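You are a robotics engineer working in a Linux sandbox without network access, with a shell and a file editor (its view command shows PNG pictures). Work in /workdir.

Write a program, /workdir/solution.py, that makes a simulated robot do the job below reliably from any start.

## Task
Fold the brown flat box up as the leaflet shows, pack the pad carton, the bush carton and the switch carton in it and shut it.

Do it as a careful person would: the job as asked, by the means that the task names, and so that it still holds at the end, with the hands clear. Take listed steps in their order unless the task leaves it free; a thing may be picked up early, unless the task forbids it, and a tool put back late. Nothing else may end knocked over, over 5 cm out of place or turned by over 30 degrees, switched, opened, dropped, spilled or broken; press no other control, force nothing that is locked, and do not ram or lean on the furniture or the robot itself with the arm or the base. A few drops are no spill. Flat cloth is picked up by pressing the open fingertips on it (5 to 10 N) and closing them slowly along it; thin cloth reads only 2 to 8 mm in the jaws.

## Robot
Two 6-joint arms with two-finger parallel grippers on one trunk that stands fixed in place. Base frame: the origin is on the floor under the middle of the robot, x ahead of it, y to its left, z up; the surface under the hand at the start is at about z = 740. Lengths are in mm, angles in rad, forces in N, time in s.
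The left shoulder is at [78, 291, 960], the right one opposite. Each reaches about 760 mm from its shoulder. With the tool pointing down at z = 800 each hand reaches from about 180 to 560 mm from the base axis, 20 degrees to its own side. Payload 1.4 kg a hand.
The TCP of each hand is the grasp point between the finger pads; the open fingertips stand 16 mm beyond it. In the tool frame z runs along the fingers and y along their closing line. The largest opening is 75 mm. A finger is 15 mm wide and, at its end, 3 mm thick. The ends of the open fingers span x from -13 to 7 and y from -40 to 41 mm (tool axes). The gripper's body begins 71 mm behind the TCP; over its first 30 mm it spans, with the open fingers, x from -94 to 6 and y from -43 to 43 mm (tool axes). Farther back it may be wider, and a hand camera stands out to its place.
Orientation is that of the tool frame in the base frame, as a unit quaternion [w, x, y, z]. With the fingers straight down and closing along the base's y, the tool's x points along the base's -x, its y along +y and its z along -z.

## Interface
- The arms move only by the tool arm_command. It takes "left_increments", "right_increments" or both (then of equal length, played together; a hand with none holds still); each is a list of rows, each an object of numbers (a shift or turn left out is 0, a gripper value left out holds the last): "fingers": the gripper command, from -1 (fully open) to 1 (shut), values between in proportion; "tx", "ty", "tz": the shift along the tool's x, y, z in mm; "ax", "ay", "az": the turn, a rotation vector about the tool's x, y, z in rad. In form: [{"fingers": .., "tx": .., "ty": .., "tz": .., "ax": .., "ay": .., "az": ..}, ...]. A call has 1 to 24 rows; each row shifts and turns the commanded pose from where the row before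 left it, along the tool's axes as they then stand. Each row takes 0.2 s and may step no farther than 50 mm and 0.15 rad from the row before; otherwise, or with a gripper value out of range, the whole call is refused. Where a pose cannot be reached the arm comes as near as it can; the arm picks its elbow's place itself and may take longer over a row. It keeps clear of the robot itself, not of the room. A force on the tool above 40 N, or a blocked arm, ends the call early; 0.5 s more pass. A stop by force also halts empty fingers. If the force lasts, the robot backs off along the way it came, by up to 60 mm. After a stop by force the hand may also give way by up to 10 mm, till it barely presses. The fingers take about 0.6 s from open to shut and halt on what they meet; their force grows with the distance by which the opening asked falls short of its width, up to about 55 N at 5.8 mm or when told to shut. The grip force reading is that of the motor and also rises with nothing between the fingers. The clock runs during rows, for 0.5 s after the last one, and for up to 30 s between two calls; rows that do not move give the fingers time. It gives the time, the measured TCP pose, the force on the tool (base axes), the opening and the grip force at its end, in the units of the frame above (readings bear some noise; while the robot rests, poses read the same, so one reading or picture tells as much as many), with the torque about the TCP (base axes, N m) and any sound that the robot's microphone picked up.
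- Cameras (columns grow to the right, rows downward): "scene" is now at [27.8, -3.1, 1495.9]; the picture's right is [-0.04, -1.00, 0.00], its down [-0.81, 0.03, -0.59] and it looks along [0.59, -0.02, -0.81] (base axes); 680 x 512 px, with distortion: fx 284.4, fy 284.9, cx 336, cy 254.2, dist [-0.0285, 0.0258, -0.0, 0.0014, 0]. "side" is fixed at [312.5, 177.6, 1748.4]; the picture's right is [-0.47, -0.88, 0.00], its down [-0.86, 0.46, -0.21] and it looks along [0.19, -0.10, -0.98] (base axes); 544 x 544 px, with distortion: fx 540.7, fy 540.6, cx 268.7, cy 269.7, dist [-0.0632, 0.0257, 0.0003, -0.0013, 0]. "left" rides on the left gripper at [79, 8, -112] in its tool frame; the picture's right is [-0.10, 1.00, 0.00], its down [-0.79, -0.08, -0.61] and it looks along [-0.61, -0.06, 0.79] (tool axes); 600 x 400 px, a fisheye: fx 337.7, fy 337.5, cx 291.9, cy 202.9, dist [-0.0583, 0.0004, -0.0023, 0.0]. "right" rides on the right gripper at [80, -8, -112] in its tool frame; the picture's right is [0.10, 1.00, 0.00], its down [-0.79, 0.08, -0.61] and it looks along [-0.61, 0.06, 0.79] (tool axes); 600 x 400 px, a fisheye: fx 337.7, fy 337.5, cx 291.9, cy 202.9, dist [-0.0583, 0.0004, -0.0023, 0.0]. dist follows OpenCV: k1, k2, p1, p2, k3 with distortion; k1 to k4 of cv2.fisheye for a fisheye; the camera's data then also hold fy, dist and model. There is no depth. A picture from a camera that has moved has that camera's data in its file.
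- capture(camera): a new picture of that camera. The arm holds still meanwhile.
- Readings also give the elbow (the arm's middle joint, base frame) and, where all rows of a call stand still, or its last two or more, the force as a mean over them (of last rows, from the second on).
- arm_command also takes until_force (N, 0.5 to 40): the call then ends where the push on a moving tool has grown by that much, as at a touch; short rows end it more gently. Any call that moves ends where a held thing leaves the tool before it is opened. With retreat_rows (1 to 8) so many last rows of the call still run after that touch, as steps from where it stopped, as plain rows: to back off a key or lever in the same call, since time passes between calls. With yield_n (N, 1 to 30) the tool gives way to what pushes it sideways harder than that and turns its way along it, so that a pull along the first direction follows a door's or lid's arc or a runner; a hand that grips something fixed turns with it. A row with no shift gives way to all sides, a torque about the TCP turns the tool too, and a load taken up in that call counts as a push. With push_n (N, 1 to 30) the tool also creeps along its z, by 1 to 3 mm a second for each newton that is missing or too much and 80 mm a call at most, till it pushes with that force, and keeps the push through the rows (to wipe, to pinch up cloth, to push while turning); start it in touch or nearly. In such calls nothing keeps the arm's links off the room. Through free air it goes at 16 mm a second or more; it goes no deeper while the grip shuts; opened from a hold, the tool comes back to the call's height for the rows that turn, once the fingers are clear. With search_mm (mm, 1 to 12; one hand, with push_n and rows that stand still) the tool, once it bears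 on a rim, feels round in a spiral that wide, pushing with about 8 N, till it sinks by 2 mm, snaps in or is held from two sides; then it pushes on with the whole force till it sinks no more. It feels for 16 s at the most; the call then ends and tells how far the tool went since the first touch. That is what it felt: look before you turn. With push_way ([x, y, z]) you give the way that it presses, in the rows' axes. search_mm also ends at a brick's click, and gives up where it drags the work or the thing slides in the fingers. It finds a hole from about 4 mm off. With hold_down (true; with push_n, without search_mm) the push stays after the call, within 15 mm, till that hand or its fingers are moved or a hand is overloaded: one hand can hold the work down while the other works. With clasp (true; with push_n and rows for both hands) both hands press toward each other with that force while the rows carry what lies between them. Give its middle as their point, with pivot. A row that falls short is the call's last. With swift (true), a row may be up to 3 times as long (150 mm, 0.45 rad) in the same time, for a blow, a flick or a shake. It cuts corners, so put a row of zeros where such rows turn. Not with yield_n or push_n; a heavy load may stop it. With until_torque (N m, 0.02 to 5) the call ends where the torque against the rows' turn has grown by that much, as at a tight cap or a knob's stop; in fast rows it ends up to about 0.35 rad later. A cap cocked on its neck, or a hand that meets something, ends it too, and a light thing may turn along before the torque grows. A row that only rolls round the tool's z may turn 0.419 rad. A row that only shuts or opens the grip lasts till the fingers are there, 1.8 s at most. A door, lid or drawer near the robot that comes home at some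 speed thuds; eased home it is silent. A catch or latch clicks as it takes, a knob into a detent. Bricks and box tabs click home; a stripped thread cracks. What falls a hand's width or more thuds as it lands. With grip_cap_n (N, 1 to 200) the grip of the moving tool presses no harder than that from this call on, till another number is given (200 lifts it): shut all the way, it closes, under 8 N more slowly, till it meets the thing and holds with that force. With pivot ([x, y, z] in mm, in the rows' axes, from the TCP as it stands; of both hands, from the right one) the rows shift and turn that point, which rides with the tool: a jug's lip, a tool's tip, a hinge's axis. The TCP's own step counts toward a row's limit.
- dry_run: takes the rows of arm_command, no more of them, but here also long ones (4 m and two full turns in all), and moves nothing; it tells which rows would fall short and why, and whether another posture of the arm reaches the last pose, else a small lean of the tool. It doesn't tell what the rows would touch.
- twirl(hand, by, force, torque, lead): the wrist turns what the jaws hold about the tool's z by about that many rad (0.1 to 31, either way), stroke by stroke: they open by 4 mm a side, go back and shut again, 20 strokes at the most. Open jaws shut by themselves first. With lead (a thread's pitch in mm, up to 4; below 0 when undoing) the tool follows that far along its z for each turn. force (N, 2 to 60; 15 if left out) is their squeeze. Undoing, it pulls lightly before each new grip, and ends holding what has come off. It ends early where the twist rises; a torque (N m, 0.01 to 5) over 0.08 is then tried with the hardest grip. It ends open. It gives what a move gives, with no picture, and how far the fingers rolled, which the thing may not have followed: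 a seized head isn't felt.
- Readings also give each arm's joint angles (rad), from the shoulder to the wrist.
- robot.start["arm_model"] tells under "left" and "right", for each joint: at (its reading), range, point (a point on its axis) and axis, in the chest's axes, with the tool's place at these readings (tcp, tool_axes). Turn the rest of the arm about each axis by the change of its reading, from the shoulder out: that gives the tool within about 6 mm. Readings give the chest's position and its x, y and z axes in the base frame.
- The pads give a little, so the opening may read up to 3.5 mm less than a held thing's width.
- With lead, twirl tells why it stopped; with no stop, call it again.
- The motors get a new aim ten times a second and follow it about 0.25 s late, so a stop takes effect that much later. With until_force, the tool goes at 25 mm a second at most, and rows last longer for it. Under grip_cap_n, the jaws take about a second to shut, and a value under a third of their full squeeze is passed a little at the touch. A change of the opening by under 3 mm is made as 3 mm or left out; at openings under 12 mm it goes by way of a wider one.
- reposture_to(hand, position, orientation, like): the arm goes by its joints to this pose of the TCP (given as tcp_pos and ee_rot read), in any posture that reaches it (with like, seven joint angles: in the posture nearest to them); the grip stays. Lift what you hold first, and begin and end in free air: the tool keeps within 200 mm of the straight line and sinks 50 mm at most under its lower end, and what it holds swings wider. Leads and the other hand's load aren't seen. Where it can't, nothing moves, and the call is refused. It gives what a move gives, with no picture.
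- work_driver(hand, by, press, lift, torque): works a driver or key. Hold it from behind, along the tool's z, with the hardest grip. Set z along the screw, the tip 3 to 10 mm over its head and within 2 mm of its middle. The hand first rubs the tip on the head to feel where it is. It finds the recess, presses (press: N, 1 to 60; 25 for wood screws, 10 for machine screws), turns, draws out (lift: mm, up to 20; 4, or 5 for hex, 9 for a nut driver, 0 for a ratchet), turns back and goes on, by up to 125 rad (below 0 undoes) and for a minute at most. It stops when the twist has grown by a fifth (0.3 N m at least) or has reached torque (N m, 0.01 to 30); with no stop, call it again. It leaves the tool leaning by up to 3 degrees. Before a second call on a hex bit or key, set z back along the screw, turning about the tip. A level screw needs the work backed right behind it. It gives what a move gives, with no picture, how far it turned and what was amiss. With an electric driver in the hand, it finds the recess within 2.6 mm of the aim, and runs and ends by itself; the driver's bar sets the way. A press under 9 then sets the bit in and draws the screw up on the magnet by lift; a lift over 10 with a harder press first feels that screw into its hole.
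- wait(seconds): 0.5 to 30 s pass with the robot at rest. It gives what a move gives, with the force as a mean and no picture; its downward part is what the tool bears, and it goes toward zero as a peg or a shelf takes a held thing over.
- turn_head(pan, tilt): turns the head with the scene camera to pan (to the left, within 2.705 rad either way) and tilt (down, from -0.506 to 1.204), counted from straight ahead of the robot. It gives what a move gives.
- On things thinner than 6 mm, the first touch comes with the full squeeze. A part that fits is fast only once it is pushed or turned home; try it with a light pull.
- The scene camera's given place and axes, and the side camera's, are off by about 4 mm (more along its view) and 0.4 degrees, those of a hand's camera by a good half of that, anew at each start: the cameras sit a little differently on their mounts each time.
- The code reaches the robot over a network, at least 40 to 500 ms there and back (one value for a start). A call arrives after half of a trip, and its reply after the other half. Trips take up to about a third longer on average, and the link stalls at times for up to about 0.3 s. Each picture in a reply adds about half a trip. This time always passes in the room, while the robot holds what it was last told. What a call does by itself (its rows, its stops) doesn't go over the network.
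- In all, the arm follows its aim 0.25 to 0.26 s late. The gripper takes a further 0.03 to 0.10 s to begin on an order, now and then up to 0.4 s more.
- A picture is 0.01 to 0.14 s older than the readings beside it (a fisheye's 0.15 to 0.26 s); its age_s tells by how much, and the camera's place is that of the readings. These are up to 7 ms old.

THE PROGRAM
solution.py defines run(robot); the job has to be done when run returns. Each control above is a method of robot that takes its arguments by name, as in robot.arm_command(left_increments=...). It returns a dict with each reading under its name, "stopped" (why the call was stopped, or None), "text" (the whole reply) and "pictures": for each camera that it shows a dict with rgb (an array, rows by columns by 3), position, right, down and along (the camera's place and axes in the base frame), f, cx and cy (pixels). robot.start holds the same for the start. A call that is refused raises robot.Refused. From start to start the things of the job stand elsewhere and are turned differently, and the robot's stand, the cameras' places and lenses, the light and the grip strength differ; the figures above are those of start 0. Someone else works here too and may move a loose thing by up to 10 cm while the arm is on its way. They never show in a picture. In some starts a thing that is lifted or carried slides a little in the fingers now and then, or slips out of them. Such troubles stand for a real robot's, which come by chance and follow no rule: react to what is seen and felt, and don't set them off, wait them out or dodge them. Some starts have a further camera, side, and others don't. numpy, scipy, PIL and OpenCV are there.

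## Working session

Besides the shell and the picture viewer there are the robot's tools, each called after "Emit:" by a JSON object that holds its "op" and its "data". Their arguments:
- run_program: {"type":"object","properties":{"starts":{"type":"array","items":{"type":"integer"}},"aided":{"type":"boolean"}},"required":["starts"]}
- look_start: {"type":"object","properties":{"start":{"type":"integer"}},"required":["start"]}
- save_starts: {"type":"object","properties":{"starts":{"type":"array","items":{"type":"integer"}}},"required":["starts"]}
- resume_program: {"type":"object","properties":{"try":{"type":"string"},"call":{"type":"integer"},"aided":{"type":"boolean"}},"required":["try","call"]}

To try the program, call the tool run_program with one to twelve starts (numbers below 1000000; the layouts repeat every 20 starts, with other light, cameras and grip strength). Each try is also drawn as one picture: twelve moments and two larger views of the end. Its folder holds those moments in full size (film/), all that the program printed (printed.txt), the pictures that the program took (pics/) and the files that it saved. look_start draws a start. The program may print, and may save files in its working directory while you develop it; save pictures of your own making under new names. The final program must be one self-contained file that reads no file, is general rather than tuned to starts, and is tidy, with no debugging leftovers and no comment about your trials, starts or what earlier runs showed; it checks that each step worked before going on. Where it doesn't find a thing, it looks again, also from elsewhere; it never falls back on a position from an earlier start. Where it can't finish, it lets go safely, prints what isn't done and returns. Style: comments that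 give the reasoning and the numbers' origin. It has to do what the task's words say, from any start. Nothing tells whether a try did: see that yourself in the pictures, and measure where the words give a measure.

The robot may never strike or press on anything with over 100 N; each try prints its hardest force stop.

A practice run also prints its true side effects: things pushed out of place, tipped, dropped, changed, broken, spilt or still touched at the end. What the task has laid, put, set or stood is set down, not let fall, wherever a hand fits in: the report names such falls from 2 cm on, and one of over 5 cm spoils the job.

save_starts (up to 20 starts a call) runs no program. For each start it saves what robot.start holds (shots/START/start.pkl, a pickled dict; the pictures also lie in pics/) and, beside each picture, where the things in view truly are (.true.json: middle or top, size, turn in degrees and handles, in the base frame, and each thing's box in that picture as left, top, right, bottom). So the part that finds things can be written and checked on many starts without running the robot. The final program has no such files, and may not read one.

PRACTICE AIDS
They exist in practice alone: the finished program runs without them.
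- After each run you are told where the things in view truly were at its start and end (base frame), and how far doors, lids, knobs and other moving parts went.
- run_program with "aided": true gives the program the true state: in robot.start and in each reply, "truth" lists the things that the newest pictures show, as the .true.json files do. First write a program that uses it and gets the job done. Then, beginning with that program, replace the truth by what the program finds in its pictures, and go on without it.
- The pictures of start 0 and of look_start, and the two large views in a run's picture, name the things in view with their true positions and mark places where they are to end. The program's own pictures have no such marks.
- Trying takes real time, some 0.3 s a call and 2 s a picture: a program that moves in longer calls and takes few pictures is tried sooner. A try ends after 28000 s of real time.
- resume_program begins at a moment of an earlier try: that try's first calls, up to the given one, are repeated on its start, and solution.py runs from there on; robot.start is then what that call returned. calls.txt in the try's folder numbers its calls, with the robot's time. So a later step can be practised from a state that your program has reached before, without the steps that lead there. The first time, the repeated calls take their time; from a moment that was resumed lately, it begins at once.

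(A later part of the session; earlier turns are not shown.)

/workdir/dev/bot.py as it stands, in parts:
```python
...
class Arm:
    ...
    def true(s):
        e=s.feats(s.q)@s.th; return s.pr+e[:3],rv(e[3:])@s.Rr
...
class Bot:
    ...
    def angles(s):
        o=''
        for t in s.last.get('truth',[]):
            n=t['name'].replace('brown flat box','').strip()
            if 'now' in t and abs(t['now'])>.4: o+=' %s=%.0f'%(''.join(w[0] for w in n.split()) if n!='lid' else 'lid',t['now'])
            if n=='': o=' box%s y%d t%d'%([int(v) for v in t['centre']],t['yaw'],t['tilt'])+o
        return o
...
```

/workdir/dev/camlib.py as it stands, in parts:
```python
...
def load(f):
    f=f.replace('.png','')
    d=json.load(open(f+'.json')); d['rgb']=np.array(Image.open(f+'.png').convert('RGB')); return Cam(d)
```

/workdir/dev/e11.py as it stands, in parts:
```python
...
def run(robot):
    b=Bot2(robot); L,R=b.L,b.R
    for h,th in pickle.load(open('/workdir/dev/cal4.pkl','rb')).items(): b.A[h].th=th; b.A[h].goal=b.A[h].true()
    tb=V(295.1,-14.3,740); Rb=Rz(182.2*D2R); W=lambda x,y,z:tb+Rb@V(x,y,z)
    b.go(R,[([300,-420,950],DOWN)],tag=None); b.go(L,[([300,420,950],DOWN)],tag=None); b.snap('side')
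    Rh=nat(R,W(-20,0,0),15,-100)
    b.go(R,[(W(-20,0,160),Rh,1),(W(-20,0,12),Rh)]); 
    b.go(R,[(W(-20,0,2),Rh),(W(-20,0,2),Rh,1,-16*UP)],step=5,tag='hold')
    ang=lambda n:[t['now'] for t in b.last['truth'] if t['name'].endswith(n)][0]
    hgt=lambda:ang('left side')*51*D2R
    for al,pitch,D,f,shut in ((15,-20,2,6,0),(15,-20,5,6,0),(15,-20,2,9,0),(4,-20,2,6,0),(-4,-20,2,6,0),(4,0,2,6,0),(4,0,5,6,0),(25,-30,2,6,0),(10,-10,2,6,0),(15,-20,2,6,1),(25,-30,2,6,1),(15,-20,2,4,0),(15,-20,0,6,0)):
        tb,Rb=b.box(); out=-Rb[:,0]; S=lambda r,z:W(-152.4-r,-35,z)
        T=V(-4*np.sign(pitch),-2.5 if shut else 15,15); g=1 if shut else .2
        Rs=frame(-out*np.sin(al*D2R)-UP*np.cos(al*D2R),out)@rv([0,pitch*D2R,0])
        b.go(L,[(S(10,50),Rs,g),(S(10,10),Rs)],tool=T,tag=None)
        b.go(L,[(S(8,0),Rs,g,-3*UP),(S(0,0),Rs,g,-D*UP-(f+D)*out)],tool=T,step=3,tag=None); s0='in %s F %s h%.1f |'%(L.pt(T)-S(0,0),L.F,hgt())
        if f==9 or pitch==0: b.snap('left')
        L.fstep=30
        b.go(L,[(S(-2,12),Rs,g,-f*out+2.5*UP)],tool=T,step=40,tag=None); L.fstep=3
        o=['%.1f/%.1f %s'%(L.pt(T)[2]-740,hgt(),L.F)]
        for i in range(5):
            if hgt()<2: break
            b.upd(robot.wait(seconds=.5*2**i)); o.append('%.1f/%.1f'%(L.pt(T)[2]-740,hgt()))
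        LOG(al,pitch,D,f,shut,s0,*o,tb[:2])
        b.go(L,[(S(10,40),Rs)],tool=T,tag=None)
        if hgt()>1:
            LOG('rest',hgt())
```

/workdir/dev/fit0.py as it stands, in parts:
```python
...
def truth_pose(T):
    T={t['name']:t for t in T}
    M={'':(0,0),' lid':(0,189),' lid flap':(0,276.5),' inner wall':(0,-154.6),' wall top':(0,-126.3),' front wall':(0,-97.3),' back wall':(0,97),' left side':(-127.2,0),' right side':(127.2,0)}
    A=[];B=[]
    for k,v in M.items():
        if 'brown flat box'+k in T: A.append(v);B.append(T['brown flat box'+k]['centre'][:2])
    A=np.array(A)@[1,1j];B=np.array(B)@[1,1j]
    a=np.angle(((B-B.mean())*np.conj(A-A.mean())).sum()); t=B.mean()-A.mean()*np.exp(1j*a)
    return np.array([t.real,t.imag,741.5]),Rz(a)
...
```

View /workdir/pics/m.png

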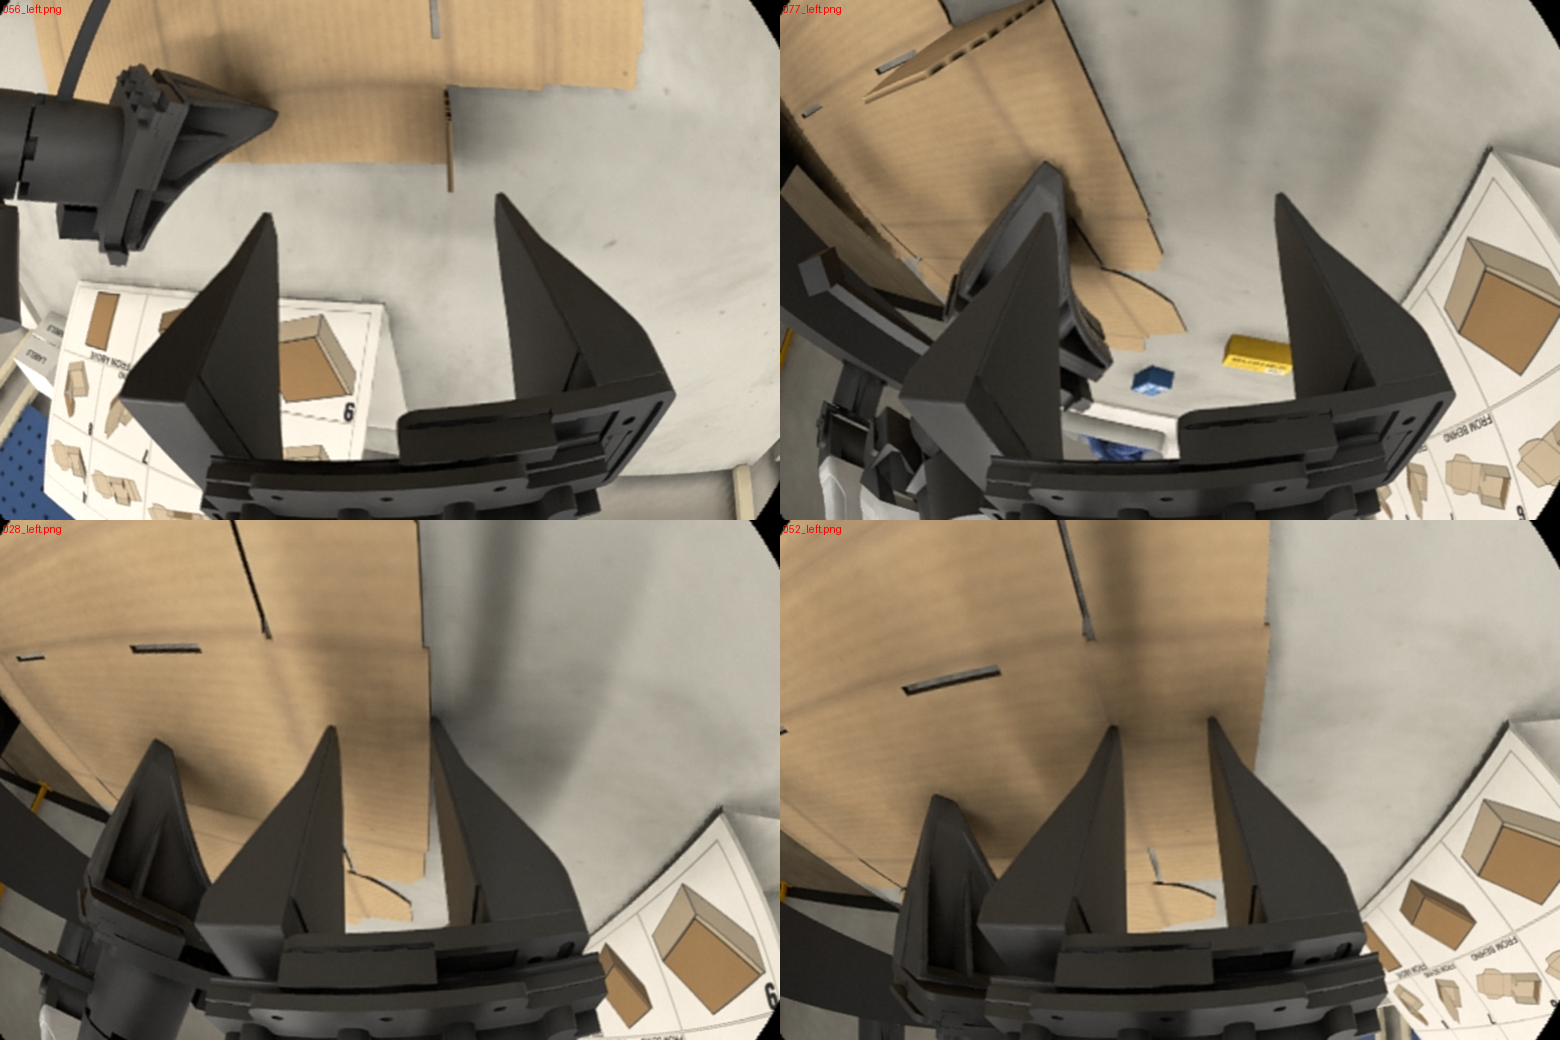

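```bash
cd /workdir
mkdir -p src; cat > src/a_head.py <<'E'
"""Folds the flat service kit box, packs the three cartons and shuts the lid."""
from dataclasses import dataclass

import cv2
import numpy as np
from scipy.ndimage import map_coordinates
from scipy.spatial.transform import Rotation

DEG = np.pi / 180
UP = np.array([0.0, 0.0, 1.0])
ZERO = np.zeros(3)
TABLE = 740.0  # height of the bench top, from the task; the arms' calibration takes up the rest


class Trouble(Exception):
    """A step went wrong in a way that looking again and retrying may mend."""


def vec(*values):
    return np.array(values, float)


def unit(v):
    return v / np.linalg.norm(v)


def rot(v):
    """The rotation matrix of a rotation vector."""
    return cv2.Rodrigues(np.asarray(v, float))[0]


def rotvec(matrix):
    return Rotation.from_matrix(matrix).as_rotvec()


def skew(v):
    return np.array([[0, -v[2], v[1]], [v[2], 0, -v[0]], [-v[1], v[0], 0]])


def nearest_rotation(matrix):
    u, _, v = np.linalg.svd(matrix)
    return u @ v


def wrap(angle):
    return (angle + np.pi) % (2 * np.pi) - np.pi


E
cat > src/b_camera.py <<'E'
# ---------------------------------------------------------------- pictures

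class Picture:
    """One picture with its lens and its camera's place."""

    def __init__(self, data):
        self.rgb = np.asarray(data["rgb"])
        self.position = vec(*data["position"])
        self.axes = nearest_rotation(np.array([data["right"], data["down"], data["along"]], float).T)
        self.focal = vec(data["f"], data.get("fy", data["f"]))
        self.centre = vec(data["cx"], data["cy"])
        self.dist = vec(*data.get("dist", [0] * 5))
        self.fisheye = data.get("model") == "fisheye"
        colour = cv2.GaussianBlur(self.rgb.astype("f4"), (0, 0), 0.8)
        self.light = colour.mean(-1)
        # Red minus blue over the sum: about 0.17 higher on card than on the bench, in light or shade.
        self.brown = (colour[..., 0] - colour[..., 2]) / (colour.sum(-1) + 10)
        # The black hands hide things. Dark lines under 5 px are only the card's own cut edges.
        dark = (self.light < 0.45 * np.percentile(self.light, 85)).astype("u1")
        dark = cv2.morphologyEx(dark, cv2.MORPH_OPEN, np.ones((5, 5)))
        self.hidden = cv2.dilate(dark, np.ones((7, 7)))

    def project(self, points):
        x, y, z = np.moveaxis((points - self.position) @ self.axes, -1, 0)
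        k = self.dist
        if self.fisheye:
            r = np.hypot(x, y) + 1e-9
            t = np.minimum(np.arctan2(r, z), 1.5)
            gain = t * np.polyval([k[3], k[2], k[1], k[0], 1], t * t) / r
            u, v = x * gain, y * gain
        else:
            z = np.maximum(z, 0.4 * np.hypot(x, y) + 1e-9)
            x, y = x / z, y / z
            r2 = x * x + y * y
            gain = np.polyval([k[4], k[1], k[0], 1], r2)
            u = x * gain + 2 * k[2] * x * y + k[3] * (r2 + 2 * x * x)
            v = y * gain + 2 * k[3] * x * y + k[2] * (r2 + 2 * y * y)
        return np.stack([u, v], -1) * self.focal + self.centre

    @staticmethod
    def sample(image, pixels, outside=np.nan, order=1):
        return map_coordinates(image, [pixels[..., 1], pixels[..., 0]], order=order, cval=outside)

    def shows(self, pixels):
        return self.sample(self.hidden, pixels, 1, 0) == 0

    def from_above(self, corner, shape, step, height):
        """The picture laid onto a level plane: row i, column j is corner + step * (i, j)."""
        i, j = np.indices(shape)
        points = np.stack([corner[0] + step * i, corner[1] + step * j, np.full(shape, height)], -1)
        pixels = self.project(points).astype("f4")
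        return cv2.remap(self.rgb, pixels, None, cv2.INTER_LINEAR).astype("f4")


E
cat > src/c_box.py <<'E'
# ---------------------------------------------------------------- the box

def both_halves(half):
    return half + [(-x, y) for x, y in half[::-1]]


def box_panels():
    """name: (parent, a point on the crease, the crease's axis, outline, all as the blank lies flat).

    Box axes: origin under the middle of the base, y toward the lid, z up. The sizes are the
    blank's, measured in rectified pictures. A positive turn about the axis folds a panel inward.
    """
    panels = {
        "base": (None, None, None, both_halves([(101.5, -71.5), (101.5, 71.5)])),
        "front": ("base", (0, -71.5), (-1, 0), both_halves([(101.5, -122.5), (101.5, -71.5)])),
        "top": ("front", (0, -122.5), (-1, 0), both_halves([(99, -129.8), (99, -122.5)])),
        "inner": ("top", (0, -129.8), (-1, 0), both_halves([(95, -177.5), (98.5, -129.8)])),
        "back": ("base", (0, 71.5), (1, 0), both_halves([(100.5, 71.5), (100.5, 122.5)])),
        "lid": ("back", (0, 122.5), (1, 0), both_halves([(97, 122.5), (97, 255.5)])),
        "flap": ("lid", (0, 255.5), (1, 0), both_halves([(92, 255.5), (80, 298)])),
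    }
    side = np.array([(101.5, -68), (152.4, -68), (152.4, 68), (101.5, 68)])
    ear = np.array([(103.5, 68), (150.5, 68), (150.5, 109), (140, 127), (103.5, 127)])
    wing = np.array([(97, 130), (111, 139), (121, 150), (140, 178), (140, 233), (97, 248)])
    for sx in (1, -1):
        panels["side", sx] = ("base", (101.5 * sx, 0), (0, -sx), side * (sx, 1))
        panels["wing", sx] = ("lid", (97 * sx, 0), (0, -sx), wing * (sx, 1))
        for sy in (1, -1):
            panels["ear", sx, sy] = (("side", sx), (0, 68 * sy), (sy, 0), ear * (sx, sy))
    return panels


CARD = 3.0
PANELS = box_panels()
NAMES = list(PANELS)
CREASES = NAMES[1:]
TABS = [np.array([(38, -177.5), (42, -180), (70, -180), (74, -177.5)]) * (sx, 1) for sx in (1, -1)]


def lineage(name):
    return [] if name == "base" else [name] + lineage(PANELS[name][0])


def anticlockwise(outline):
    outline = np.array(outline, float)
    return outline if cv2.contourArea(outline.astype("f4"), True) > 0 else outline[::-1]


OUTLINES = [(name, anticlockwise(PANELS[name][3])) for name in NAMES]
OUTLINES += [("inner", anticlockwise(tab)) for tab in TABS]


def edge_samples(step=4.0):
    """Points along all outlines, with the way along the edge, the way out and the panel's number."""
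    rows = []
    for name, outline in OUTLINES:
        for a, b in zip(outline, np.roll(outline, -1, 0)):
            length = np.linalg.norm(b - a)
            along = (b - a) / length
            for s in np.linspace(3, length - 3, int(length / step)) if length > 9 else []:
                rows.append([*(a + s * along), 0, *along, 0, along[1], -along[0], 0, NAMES.index(name)])
    rows = np.array(rows)
    return rows[:, :3], rows[:, 3:6], rows[:, 6:9], rows[:, 9].astype(int)


EDGE_AT, EDGE_ALONG, EDGE_OUT, EDGE_PANEL = edge_samples()
MOVED_BY = np.array([[crease in lineage(name) for crease in CREASES] for name in NAMES])


class Shape:
    """The box at one place, with one set of crease angles."""

    def __init__(self, values):
        self.origin = vec(values[0], values[1], TABLE)
        self.axes = rot(UP * values[2])
        self.frames = {"base": (self.origin + UP * CARD / 2, self.axes)}
        self.hinges = []
        for name, angle in zip(CREASES, values[3:]):
            parent, point, axis, _ = PANELS[name]
            shift, axes = self.frames[parent]
            point, axis = vec(*point, 0), vec(*axis, 0)
            turn = rot(axis * angle)
            self.frames[name] = (shift + axes @ (point - turn @ point), axes @ turn)
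            self.hinges.append((shift + axes @ point, axes @ axis))

    def edges(self):
        """The edge samples in the room: place on the card's middle plane, along, out, face normal."""
        shift = np.array([self.frames[name][0] for name in NAMES])[EDGE_PANEL]
        axes = np.array([self.frames[name][1] for name in NAMES])[EDGE_PANEL]
        at, along, out = (np.einsum("nij,nj->ni", axes, v) for v in (EDGE_AT, EDGE_ALONG, EDGE_OUT))
        return shift + at, along, out, axes[:, :, 2]

    def covers(self, eye, points, margin=0.0):
        """For each point, the share of the way from the eye at which card is first met (or inf)."""
        first = np.full(len(points), np.inf)
        for name, outline in OUTLINES:
            shift, axes = self.frames[name]
            start, ways = (eye - shift) @ axes, (points - eye) @ axes
            sides = np.roll(outline, -1, 0) - outline
            normals = np.c_[sides[:, 1], -sides[:, 0]] / np.linalg.norm(sides, axis=1)[:, None]
            limits = np.r_[(normals * outline).sum(1) + margin, CARD / 2 + margin, CARD / 2 + margin]
            normals = np.vstack([np.c_[normals, np.zeros(len(normals))], UP, -UP])
            rate = ways @ normals.T + 1e-12
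            share = (limits - normals @ start) / rate
            enter = np.where(rate < 0, share, 0).max(1)
            leave = np.where(rate > 0, share, np.inf).min(1)
            first = np.where(enter < leave, np.minimum(first, enter), first)
        return first

    def motion(self, points, panels, gradient):
        """How gradient . point changes with the box's place and its crease angles."""
        columns = [gradient[:, 0], gradient[:, 1], np.cross(points - self.origin, gradient)[:, 2]]
        for k, (point, axis) in enumerate(self.hinges):
            columns.append(np.cross(points - point, gradient) @ axis * MOVED_BY[panels, k])
        return np.stack(columns, 1)


def image_normals(picture, points, along):
    pixels = picture.project(points)
    tangent = picture.project(points + along) - pixels
    length = np.linalg.norm(tangent, axis=1, keepdims=True) + 1e-9
    return pixels, tangent[:, ::-1] * (1, -1) / length


def pixel_gradient(picture, points, normals):
    """Pixels across the edge for each millimetre that its point moves."""
    pixels = picture.project(points)
    return np.stack([((picture.project(points + e) - pixels) * normals).sum(1) for e in np.eye(3)], 1)


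def silhouette(shape, picture):
    """The edge samples where card should stand against something else, and the way out there."""
    at, along, out, face = shape.edges()
    across = np.cross(along, at - picture.position)
    across /= np.linalg.norm(across, axis=1, keepdims=True) + 1e-9
    found = []
    for sign in (1, -1):
        way = sign * across
        # Of the cut edge's two rims, the one farther out in the picture makes the outline.
        rim = at + face * np.sign((face * way).sum(1))[:, None] * CARD / 2
        clear = (out * way).sum(1) > -0.15
        for gap in (0.8, 4.0):
            clear[clear] = np.isinf(shape.covers(picture.position, (rim + gap * way)[clear]))
        found.append((rim[clear], along[clear], way[clear], EDGE_PANEL[clear]))
    rim, along, way, panels = (np.concatenate(part) for part in zip(*found))
    pixels, normals = image_normals(picture, rim, along)
    normals *= np.sign(((picture.project(rim + way) - pixels) * normals).sum(1))[:, None]
    return rim, panels, pixels, normals


def find_edges(picture, pixels, normals, reach):
    """Searches across each expected edge for the step from card to bench. Gives found, offset."""
    offsets = np.arange(-reach.max() - 3, reach.max() + 3.1, 0.5)
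    line = pixels[:, None] + normals[:, None] * offsets[None, :, None]
    brown = np.where(picture.shows(line), picture.sample(picture.brown, line), np.nan)
    step = np.nan_to_num(brown[:, :-6] - brown[:, 6:], nan=-1)
    offsets = offsets[3:-3]
    nearness = np.abs(offsets) / reach[:, None]
    best = np.where(nearness < 1, step * (1 - 0.3 * nearness), -1).argmax(1).clip(1, len(offsets) - 2)
    before, peak, after = (step[np.arange(len(best)), best + k] for k in (-1, 0, 1))
    found = (peak > 0.04) & (before > 0) & (after > 0) & (peak >= np.maximum(before, after))
    fine = 0.25 * (before - after) / np.minimum(before - 2 * peak + after, -1e-6)
    return found, offsets[best] + fine.clip(-0.5, 0.5)


E
cat > src/d_belief.py <<'E'
# ---------------------------------------------------------------- what is known

# The spread of each arm's errors before it has seen anything (the task gives some millimetres and
# 2 to 6 degrees in all): joint zeros, camera mount, sag per N m, the arm's foot, joint gains.
ARM_SPREAD = np.r_[[0.04] * 6, [2] * 3, [0.005] * 3, [0.02] * 4, [10] * 3, [0.05] * 3, [0.03] * 6]
HEAD_SPREAD = vec(5, 5, 8, 0.01, 0.01, 0.01)
# What these errors leave unexplained from one picture to the next (play in the gears).
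PLAY = vec(0.8, 0.8, 0.8, 0.004, 0.004, 0.004)
BOX = slice(0, 3 + len(CREASES))
HEAD = slice(BOX.stop, BOX.stop + 6)
ARMS = {"left": slice(HEAD.stop, HEAD.stop + len(ARM_SPREAD))}
ARMS["right"] = slice(ARMS["left"].stop, ARMS["left"].stop + len(ARM_SPREAD))


class Belief:
    """A Kalman filter over the box's place and creases and the errors of the head and the arms.

    The box is the one gauge that all cameras see, so each picture of it both finds the box and
    tells where the hand that took it truly is.
    """

    def __init__(self):
        spread = np.r_[10, 10, 0.05, [0.003] * len(CREASES), HEAD_SPREAD, ARM_SPREAD, ARM_SPREAD]
        self.mean = np.zeros(len(spread))
        self.cov = np.diag(spread ** 2)

    def shape(self):
        return Shape(self.mean[BOX])

    def angle(self, crease):
        return self.mean[3 + CREASES.index(crease)] / DEG

    def expect(self, crease, angle, spread):
        """After a fold: the crease should now stand at this angle, give or take spread (degrees)."""
        k = 3 + CREASES.index(crease)
        self.cov[k, :] = self.cov[:, k] = 0
        self.mean[k], self.cov[k, k] = angle * DEG, (spread * DEG) ** 2

    def shaken(self, shift, turn):
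        """The box may have slid by about so many millimetres and degrees."""
        self.cov[:3, :3] += np.diag(vec(shift, shift, turn * DEG) ** 2)

    def observe(self, picture, block, errors, pivot):
        """Fits the box's outline in a picture and corrects the picture's camera.

        errors maps the state's block to the camera's shift and turn about pivot. Gives the
        number of outline samples that fit, and of those that should have been seen.
        """
        size = len(self.mean)
        to_camera = np.c_[np.zeros((6, size)), np.eye(6)]
        to_camera[:, block] = errors
        prior = np.r_[self.mean, np.zeros(6)]
        cov = np.diag(np.r_[np.zeros(size), PLAY ** 2])
        cov[:size, :size] = self.cov
        information = np.linalg.inv(cov)
        position, axes = picture.position, picture.axes

        def place_camera(state):
            error = to_camera @ state
            picture.position = pivot + error[:3] + rot(error[3:]) @ (position - pivot)
            picture.axes = rot(error[3:]) @ axes
            return pivot + error[:3]

        state, posterior = prior, information
        for limit in (45, 30, 18, 10, 6, 4, 3):
            centre, shape = place_camera(state), Shape(state[BOX])
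            points, panels, pixels, normals = silhouette(shape, picture)
            gradient = pixel_gradient(picture, points, normals)
            jacobian = -np.c_[gradient, np.cross(points - centre, gradient)] @ to_camera
            jacobian[:, BOX] = shape.motion(points, panels, gradient)
            seen = picture.shows(pixels) & picture.shows(pixels + 3 * normals)
            if seen.sum() < 10:
                break
            doubt = np.sqrt(((jacobian @ cov) * jacobian).sum(1))
            reach = np.minimum(3 * doubt + 3, limit)
            found, offset = find_edges(picture, pixels, normals, reach)
            jacobian, offset, width = jacobian[found], offset[found], np.maximum(reach[found] / 4, 1)
            change = np.zeros(len(state))
            for _ in range(4):
                # Neighbouring samples share their errors, so each counts as if 1.5 px or more off.
                weight = (1 + ((offset - jacobian @ change) / width) ** 2) ** -2 / (1.5 * width) ** 2
                posterior = information + jacobian.T @ (jacobian * weight[:, None])
                pull = jacobian.T @ (weight * offset) + information @ (prior - state)
                change = np.linalg.solve(posterior, pull)
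            state = state + change
        else:
            good = int((np.abs(offset - jacobian @ change) < 1.2).sum())
            if good >= max(15, 0.4 * seen.sum()):
                place_camera(state)
                self.mean, self.cov = state[:size], np.linalg.inv(posterior)[:size, :size]
                return good, int(seen.sum())
        place_camera(prior)
        return 0, int(seen.sum())


E
cat > src/e_arm.py <<'E'
# ---------------------------------------------------------------- the arms

JOINTS = [0, 1, 3, 4, 5, 6]  # the third of the seven readings is not a joint of this arm
# From the force read against the lag behind the command: each joint's stiffness (N m a rad), and
# the lag that its friction leaves (rad).
STIFFNESS = vec(70, 75, 75, 10, 10, 10)
FRICTION_LAG = vec(4, 9, 9, 9, 5, 7) / 1000
MID_POSTURE = vec(0.7, 0.6, 1.6, 0.9, 1.57, 0)
TIP = vec(0, 0, 15)  # the end of the shut fingers, in the tool's axes
ROW_TIME = 0.2


@dataclass
class Step:
    """Bring the tool's point to at, with these axes, this opening and this force on the work."""
    at: np.ndarray
    axes: np.ndarray
    point: np.ndarray = None
    opening: float = None
    force: np.ndarray = None
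    speed: float = 150.0


class Arm:
    """One arm: its kinematics, its true place, and the rows that take it along a path."""

    def __init__(self, start, name, belief):
        self.name, self.belief = name, belief
        self.side = 1 if name == "left" else -1
        model = start["arm_model"][name]
        chest, axes = vec(*start["chest position"]), np.array(start["chest axes"]).T
        self.zero, self.limits = np.array(model["at"])[JOINTS], np.array(model["range"])[JOINTS]
        self.points = np.array(model["point"])[JOINTS] @ axes.T + chest
        self.joint_axes = np.array([unit(axes @ model["axis"][j]) for j in JOINTS])
        self.tool = axes @ model["tcp"] + chest, nearest_rotation(axes @ np.array(model["tool_axes"]).T)
        self.foot = self.points[0]
        self.read(start)
        self.restart()

    def read(self, reply):
        self.joints = np.array(reply[self.name + "_joint angles"])[JOINTS]
        w, x, y, z = reply[self.name + "_ee_rot"]
        self.reading = vec(*reply[self.name + "_tcp_pos"]), Rotation.from_quat([x, y, z, w]).as_matrix()
        self.opening = reply[self.name + "_opening"]
        self.felt = vec(*reply[self.name + "_ft_force"])

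    def restart(self):
        """At the start and after a stop, the commanded pose is the measured one."""
        self.command, self.commanded_joints = self.reading, self.joints
        self.goal, self.goal_joints = self.pose(), self.joints
        self.force, self.lead, self.heading = ZERO, np.zeros(6), np.zeros(6)

    def chain(self, joints):
        """The tool's place and axes, a point on each joint's axis, and the tool's Jacobian."""
        turn, shift, points, axes = np.eye(3), ZERO, [], []
        for point, axis, angle in zip(self.points, self.joint_axes, joints - self.zero):
            points.append(turn @ point + shift)
            axes.append(turn @ axis)
            local = rot(axis * angle)
            shift, turn = shift + turn @ (point - local @ point), turn @ local
        at, points, axes = turn @ self.tool[0] + shift, np.array(points), np.array(axes)
        return at, turn @ self.tool[1], points, np.vstack([np.cross(axes, at - points).T, axes.T])

    def solve(self, at, axes, joints=None):
        """Joints for a pose, and how far they stay from their limits (below 0: out of reach)."""
        if joints is None:
            bearing = np.arctan2(at[1] - self.foot[1], at[0] - self.foot[0])
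            joints = np.r_[bearing * self.joint_axes[0, 2], MID_POSTURE[1:]]
        scale = vec(1, 1, 1, 200, 200, 200)
        for _ in range(60):
            now, now_axes, _, jacobian = self.chain(joints)
            error = np.r_[at - now, cv2.Rodrigues(axes @ now_axes.T)[0].ravel()] * scale
            if np.abs(error).max() < 0.02:
                return joints, min((joints - self.limits[:, 0]).min(), (self.limits[:, 1] - joints).min())
            jacobian = jacobian * scale[:, None]
            change = np.linalg.solve(jacobian.T @ jacobian + 25 * np.eye(6), jacobian.T @ error)
            joints = joints + change * min(1, 0.4 / np.abs(change).max())
        return joints, -1.0

    def errors(self, joints, camera=False):
        """How the tool (or its camera) is shifted and turned by each error of ARM_SPREAD."""
        at, axes, points, jacobian = self.chain(joints)
        # Rough link masses (kg) are enough: the fitted sag of each joint scales its torque.
        loads = [(2, (points[1] + points[2]) / 2, 1.5), (3, (points[2] + points[3]) / 2, 1.0),
                 (4, points[4], 0.5), (5, points[5], 0.4), (6, at + axes @ (-35, 0, -100), 0.7)]
        torque = np.zeros(6)
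        for count, centre, mass in loads:
            moments = np.cross(centre - points[:count], -UP * 9.81 * mass / 1000)
            torque[:count] += (moments * jacobian[3:, :count].T).sum(1)
        foot = np.eye(6)
        foot[:3, 3:] = -skew(at - self.foot)
        return np.hstack([jacobian, np.kron(np.eye(2), axes) * camera, (jacobian * torque)[:, 1:5],
                          foot, jacobian * (joints - MID_POSTURE)])

    def error(self, joints):
        return self.errors(joints) @ self.belief.mean[ARMS[self.name]]

    def pose(self):
        """Where the tool truly is."""
        error = self.error(self.joints)
        return self.reading[0] + error[:3], rot(error[3:]) @ self.reading[1]

    def where(self, point=TIP):
        at, axes = self.pose()
        return at + axes @ point

    def joints_for(self, at, axes):
        """The joint readings at which the tool truly has this pose."""
        error = self.error(self.solve(at, axes, self.goal_joints)[0])
        joints, margin = self.solve(at - error[:3], rot(-error[3:]) @ axes, self.goal_joints)
        if margin < 0.01:
            raise Trouble(f"the {self.name} arm cannot reach {at.round()}")
        return joints

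    def rows_to(self, joints, opening):
        """Rows that take the command to these joints, within a row's 50 mm and 0.15 rad."""
        at, axes = self.chain(joints)[:2]
        count = 1 + int(max(np.linalg.norm(at - self.command[0]) / 47,
                            np.linalg.norm(rotvec(self.command[1].T @ axes)) / 0.14))
        rows = []
        for between in np.linspace(self.commanded_joints, joints, count + 1)[1:]:
            at, axes = self.chain(between)[:2]
            move = np.r_[self.command[1].T @ (at - self.command[0]), rotvec(self.command[1].T @ axes)]
            rows.append(dict(zip(("tx", "ty", "tz", "ax", "ay", "az"), move.tolist())))
            if opening is not None:
                rows[-1]["fingers"] = float(np.clip(1 - opening / 37.5, -1, 1))
            self.command = at, axes
        self.commanded_joints = joints
        return rows

    def plan(self, steps):
        """Rows for a path. The command leads the path by what force and friction will bend."""
        rows = []
        for step in steps:
            point = TIP if step.point is None else step.point
            force = ZERO if step.force is None else step.force
            start, start_axes, start_force = self.goal[0] + self.goal[1] @ point, self.goal[1], self.force
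            turn = rotvec(start_axes.T @ step.axes)
            stride = step.speed * ROW_TIME
            count = max(1, np.linalg.norm(step.at - start) / stride, np.linalg.norm(turn) / 0.1,
                        np.linalg.norm(force - start_force) / max(3, stride / 4))
            for share in np.linspace(0, 1, int(np.ceil(count - 1e-6)) + 1)[1:]:
                axes = start_axes @ rot(turn * share)
                at = start + (step.at - start) * share - axes @ point
                self.force = start_force + (force - start_force) * share
                joints = self.joints_for(at, axes)
                wrench = np.r_[self.force, np.cross(axes @ point, self.force)] / 1000
                lead = self.chain(joints)[3].T @ wrench / STIFFNESS
                # Friction opposes a joint's motion, or the growing load on one that stands still.
                loading = np.where(np.abs(lead) > np.abs(self.lead), lead - self.lead, 0)
                moving = joints - self.goal_joints
                drive = np.where(np.abs(moving) > 0.002, moving, moving + loading)
                self.heading = np.clip(self.heading + drive / 0.002, -1, 1)
                self.goal, self.goal_joints, self.lead = (at, axes), joints, lead
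                rows += self.rows_to(joints + lead + FRICTION_LAG * self.heading, step.opening)
        return rows


def hand_axes(along, camera):
    """Tool axes with the fingers pointing along one vector and the camera on the side of another."""
    z = unit(along)
    x = unit(camera - z * (z @ camera))
    return np.array([x, np.cross(z, x), z]).T


def easy_axes(arm, at, tilt=0.0, roll=0.0):
    """The hand tilted away from its arm's foot, and rolled so that its camera goes outward."""
    away = unit((at - arm.foot) * (1, 1, 0))
    camera = rot(-UP * arm.side * roll * DEG) @ -away
    return rot(np.cross(away, UP) * tilt * DEG) @ hand_axes(-UP, camera)


E
cat > src/f_find.py <<'E'
# ---------------------------------------------------------------- finding things on the bench

MAP_CORNER, MAP_STEP, MAP_SHAPE = (-40.0, -760.0), 4.0, (230, 380)


def bench_colour(view):
    """The bench fills most of the view from above, and is its brightest wide grey."""
    middle = view[60:150, 70:310].reshape(-1, 3)
    light = middle.mean(1)
    brown = (middle[:, 0] - middle[:, 2]) / (middle.sum(1) + 10)
    bright = light > 0.7 * np.percentile(light, 90)
    return np.median(middle[bright & (brown < np.percentile(brown[bright], 15) + 0.04)], 0)


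def find_blank(picture):
    """The flat blank's place and turn in the head's picture, and the share of it that matches."""
    view = picture.from_above(MAP_CORNER, MAP_SHAPE, MAP_STEP, TABLE + CARD)
    view /= bench_colour(view)
    light = view.mean(-1)
    brown = (view[..., 0] - view[..., 2]) / (view.sum(-1) + 0.05)
    card = (brown > 0.08) & (brown < 0.3) & (light > 0.55)
    evidence = card.astype("f4") - ((brown < 0.05) & (light > 0.7))
    evidence = np.pad(evidence, 80)
    best = (-np.inf, None)
    for yaw in np.arange(0, 360, 3) * DEG:
        mask = np.zeros((161, 161), "u1")
        for _, outline in OUTLINES:
            corners = outline @ rot(UP * yaw)[:2, :2].T / MAP_STEP + 80
            cv2.fillConvexPoly(mask, (corners[:, ::-1] * 16).round().astype("i4"), 1, shift=4)
        # Card counts for the place inside the outline, and against it in a band around.
        template = 2.0 * mask - cv2.dilate(mask, np.ones((9, 9)))
        score = cv2.matchTemplate(evidence, template.astype("f4"), cv2.TM_CCORR) / np.abs(template).sum()
        i, j = np.unravel_index(score.argmax(), score.shape)
        if score[i, j] > best[0]:
            best = (score[i, j], vec(MAP_CORNER[0] + MAP_STEP * i, MAP_CORNER[1] + MAP_STEP * j, yaw))
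    return best[1], best[0]


E
cat > dev/lib.py <<'E'
import glob, pickle, json, sys, time
for _f in sorted(glob.glob('/workdir/src/*.py')): exec(compile(open(_f).read(),_f,'exec'))
np.set_printoptions(suppress=True,precision=1,linewidth=200)
from PIL import Image
def loadpic(f):
    f=f.replace('.png',''); d=json.load(open(f+'.json')); d['rgb']=np.array(Image.open(f+'.png').convert('RGB')); return Picture(d)
def truth_box(T):
    T={t['name']:t for t in T}
    M={'':(0,0),' lid':(0,189),' lid flap':(0,276.5),' inner wall':(0,-154.6),' wall top':(0,-126.3),' front wall':(0,-97.3),' back wall':(0,97),' left side':(-127.2,0),' right side':(127.2,0)}
    A=[];B=[]
    for k,v in M.items():
        t=T.get('brown flat box'+k)
        if t and t['centre'][2]<743.5: A.append(v);B.append(t['centre'][:2])
    if len(A)<3:
        t=T.get('brown flat box'); return None if t is None else vec(*t['centre'][:2],t['yaw']*DEG)
    A=np.array(A)@[1,1j];B=np.array(B)@[1,1j]
    a=np.angle(((B-B.mean())*np.conj(A-A.mean())).sum()); t=B.mean()-A.mean()*np.exp(1j*a)
    return vec(t.real,t.imag,a)
def overlay(pic,shape):
    im=pic.rgb.copy(); im[pic.hidden>0]//=2
    pts,pan,px,n=silhouette(shape,pic)
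    for u in px:
        if np.abs(u).max()<2000: cv2.circle(im,(int(round(u[0])),int(round(u[1]))),1,(255,0,0),-1)
    return im
def sheet(ims,cols,out='/workdir/pics/m.png',sc=1):
    h=max(i.shape[0] for i in ims); w=max(i.shape[1] for i in ims); M=np.zeros((h*((len(ims)+cols-1)//cols),w*cols,3),'u1')
    for k,i in enumerate(ims): M[k//cols*h:k//cols*h+i.shape[0],k%cols*w:k%cols*w+i.shape[1]]=i
    Image.fromarray(cv2.resize(M,None,fx=sc,fy=sc,interpolation=cv2.INTER_AREA)).save(out)
E
cat > /tmp/t2.py <<'E'
exec(open('/workdir/dev/lib.py').read())
ims=[]
for s in range(20):
    st=pickle.load(open(f'/workdir/shots/{s}/start.pkl','rb')); pic=Picture(st['pictures']['scene'])
    tr=truth_box(json.load(open(f'/workdir/shots/{s}/pics/000_scene.true.json'))['things'])
    t=time.time(); p,sc=find_blank(pic); t1=time.time()-t
    b=Belief(); b.mean[:3]=p; t=time.time()
    r=b.observe(pic,HEAD,np.kron(np.eye(2),pic.axes),pic.position)
    e=lambda p:vec(*(p-tr)[:2],wrap(p[2]-tr[2])/DEG)
    print(s,'%.2f'%sc,e(p),e(b.mean[:3]),r,'%.1f %.1f'%(t1,time.time()-t))
    v=pic.from_above((60,-640),(200,320),4,740).astype('u1')[::-1,::-1].copy()
    for x in range(100,850,100): cv2.line(v,(0,199-(x-60)//4),(8,199-(x-60)//4),(255,0,0))
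    ims.append(v)
sheet(ims,5)
E
python3 /tmp/t2.py
```

```text
0 0.75 [-1.6  7.8  0.8] [-1.4  7.4 -0.2] (151, 235) 0.4 0.1
1 0.80 [-5.3 -3.  -1.4] [-5.6 -1.3 -0.4] (166, 252) 0.6 0.2
2 0.77 [-1.3  2.  -1.4] [-0.1  1.3 -0.2] (167, 239) 0.7 0.2
3 0.76 [4.6 8.8 1.4] [6.7 8.2 0.2] (175, 256) 0.7 0.2
4 0.80 [-3.1  2.2  0.7] [-3.6  1.7  0.6] (194, 348) 0.7 0.2
5 0.81 [-0.2 -7.   1. ] [-2.1 -2.  -0.2] (163, 275) 0.7 0.2
6 0.74 [ 4.   9.5 -0.7] [ 2.9 10.8 -0. ] (122, 232) 0.8 0.2
7 0.80 [-0.5  5.  -1.6] [ 1.7  4.  -0.2] (194, 294) 0.8 0.2
8 0.77 [-6.8  3.4 -1.3] [-4.   3.5  0.1] (128, 201) 0.7 0.2
9 0.88 [ 0.7 -1.2 -0.5] [1.9 1.  0.2] (198, 355) 0.7 0.2
10 0.75 [-2.9  1.8  0.6] [-1.6  2.6  0.2] (129, 191) 0.7 0.2
11 0.79 [-4.2 -2.8 -0.3] [-0.  -3.3  0.2] (209, 334) 0.8 0.2
12 0.69 [ 2.1 -0.1 -0.9] [1.9 1.1 0.2] (258, 307) 0.7 0.2
13 0.76 [-6.1  2.1 -0.9] [-6.6  2.1  0.1] (201, 313) 0.7 0.2
14 0.84 [1.7 5.1 0.1] [-0.4  3.1  0.1] (204, 282) 0.7 0.2
15 0.80 [ 0.1 -0.   0.7] [-0.7  2.4  0.3] (188, 333) 0.7 0.2
16 0.79 [ 6.4  1.7 -0.8] [5.3 1.1 0.3] (174, 238) 0.7 0.2
17 0.73 [-4.7  4.2 -0.5] [-4.7  5.   0.2] (157, 204) 0.7 0.2
18 0.83 [-2.8  1.9  1. ] [-1.   3.3 -0.3] (220, 294) 0.7 0.2
19 0.77 [2.  2.1 1.1] [ 4.2  4.4 -0.2] (183, 275) 0.7 0.2
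```

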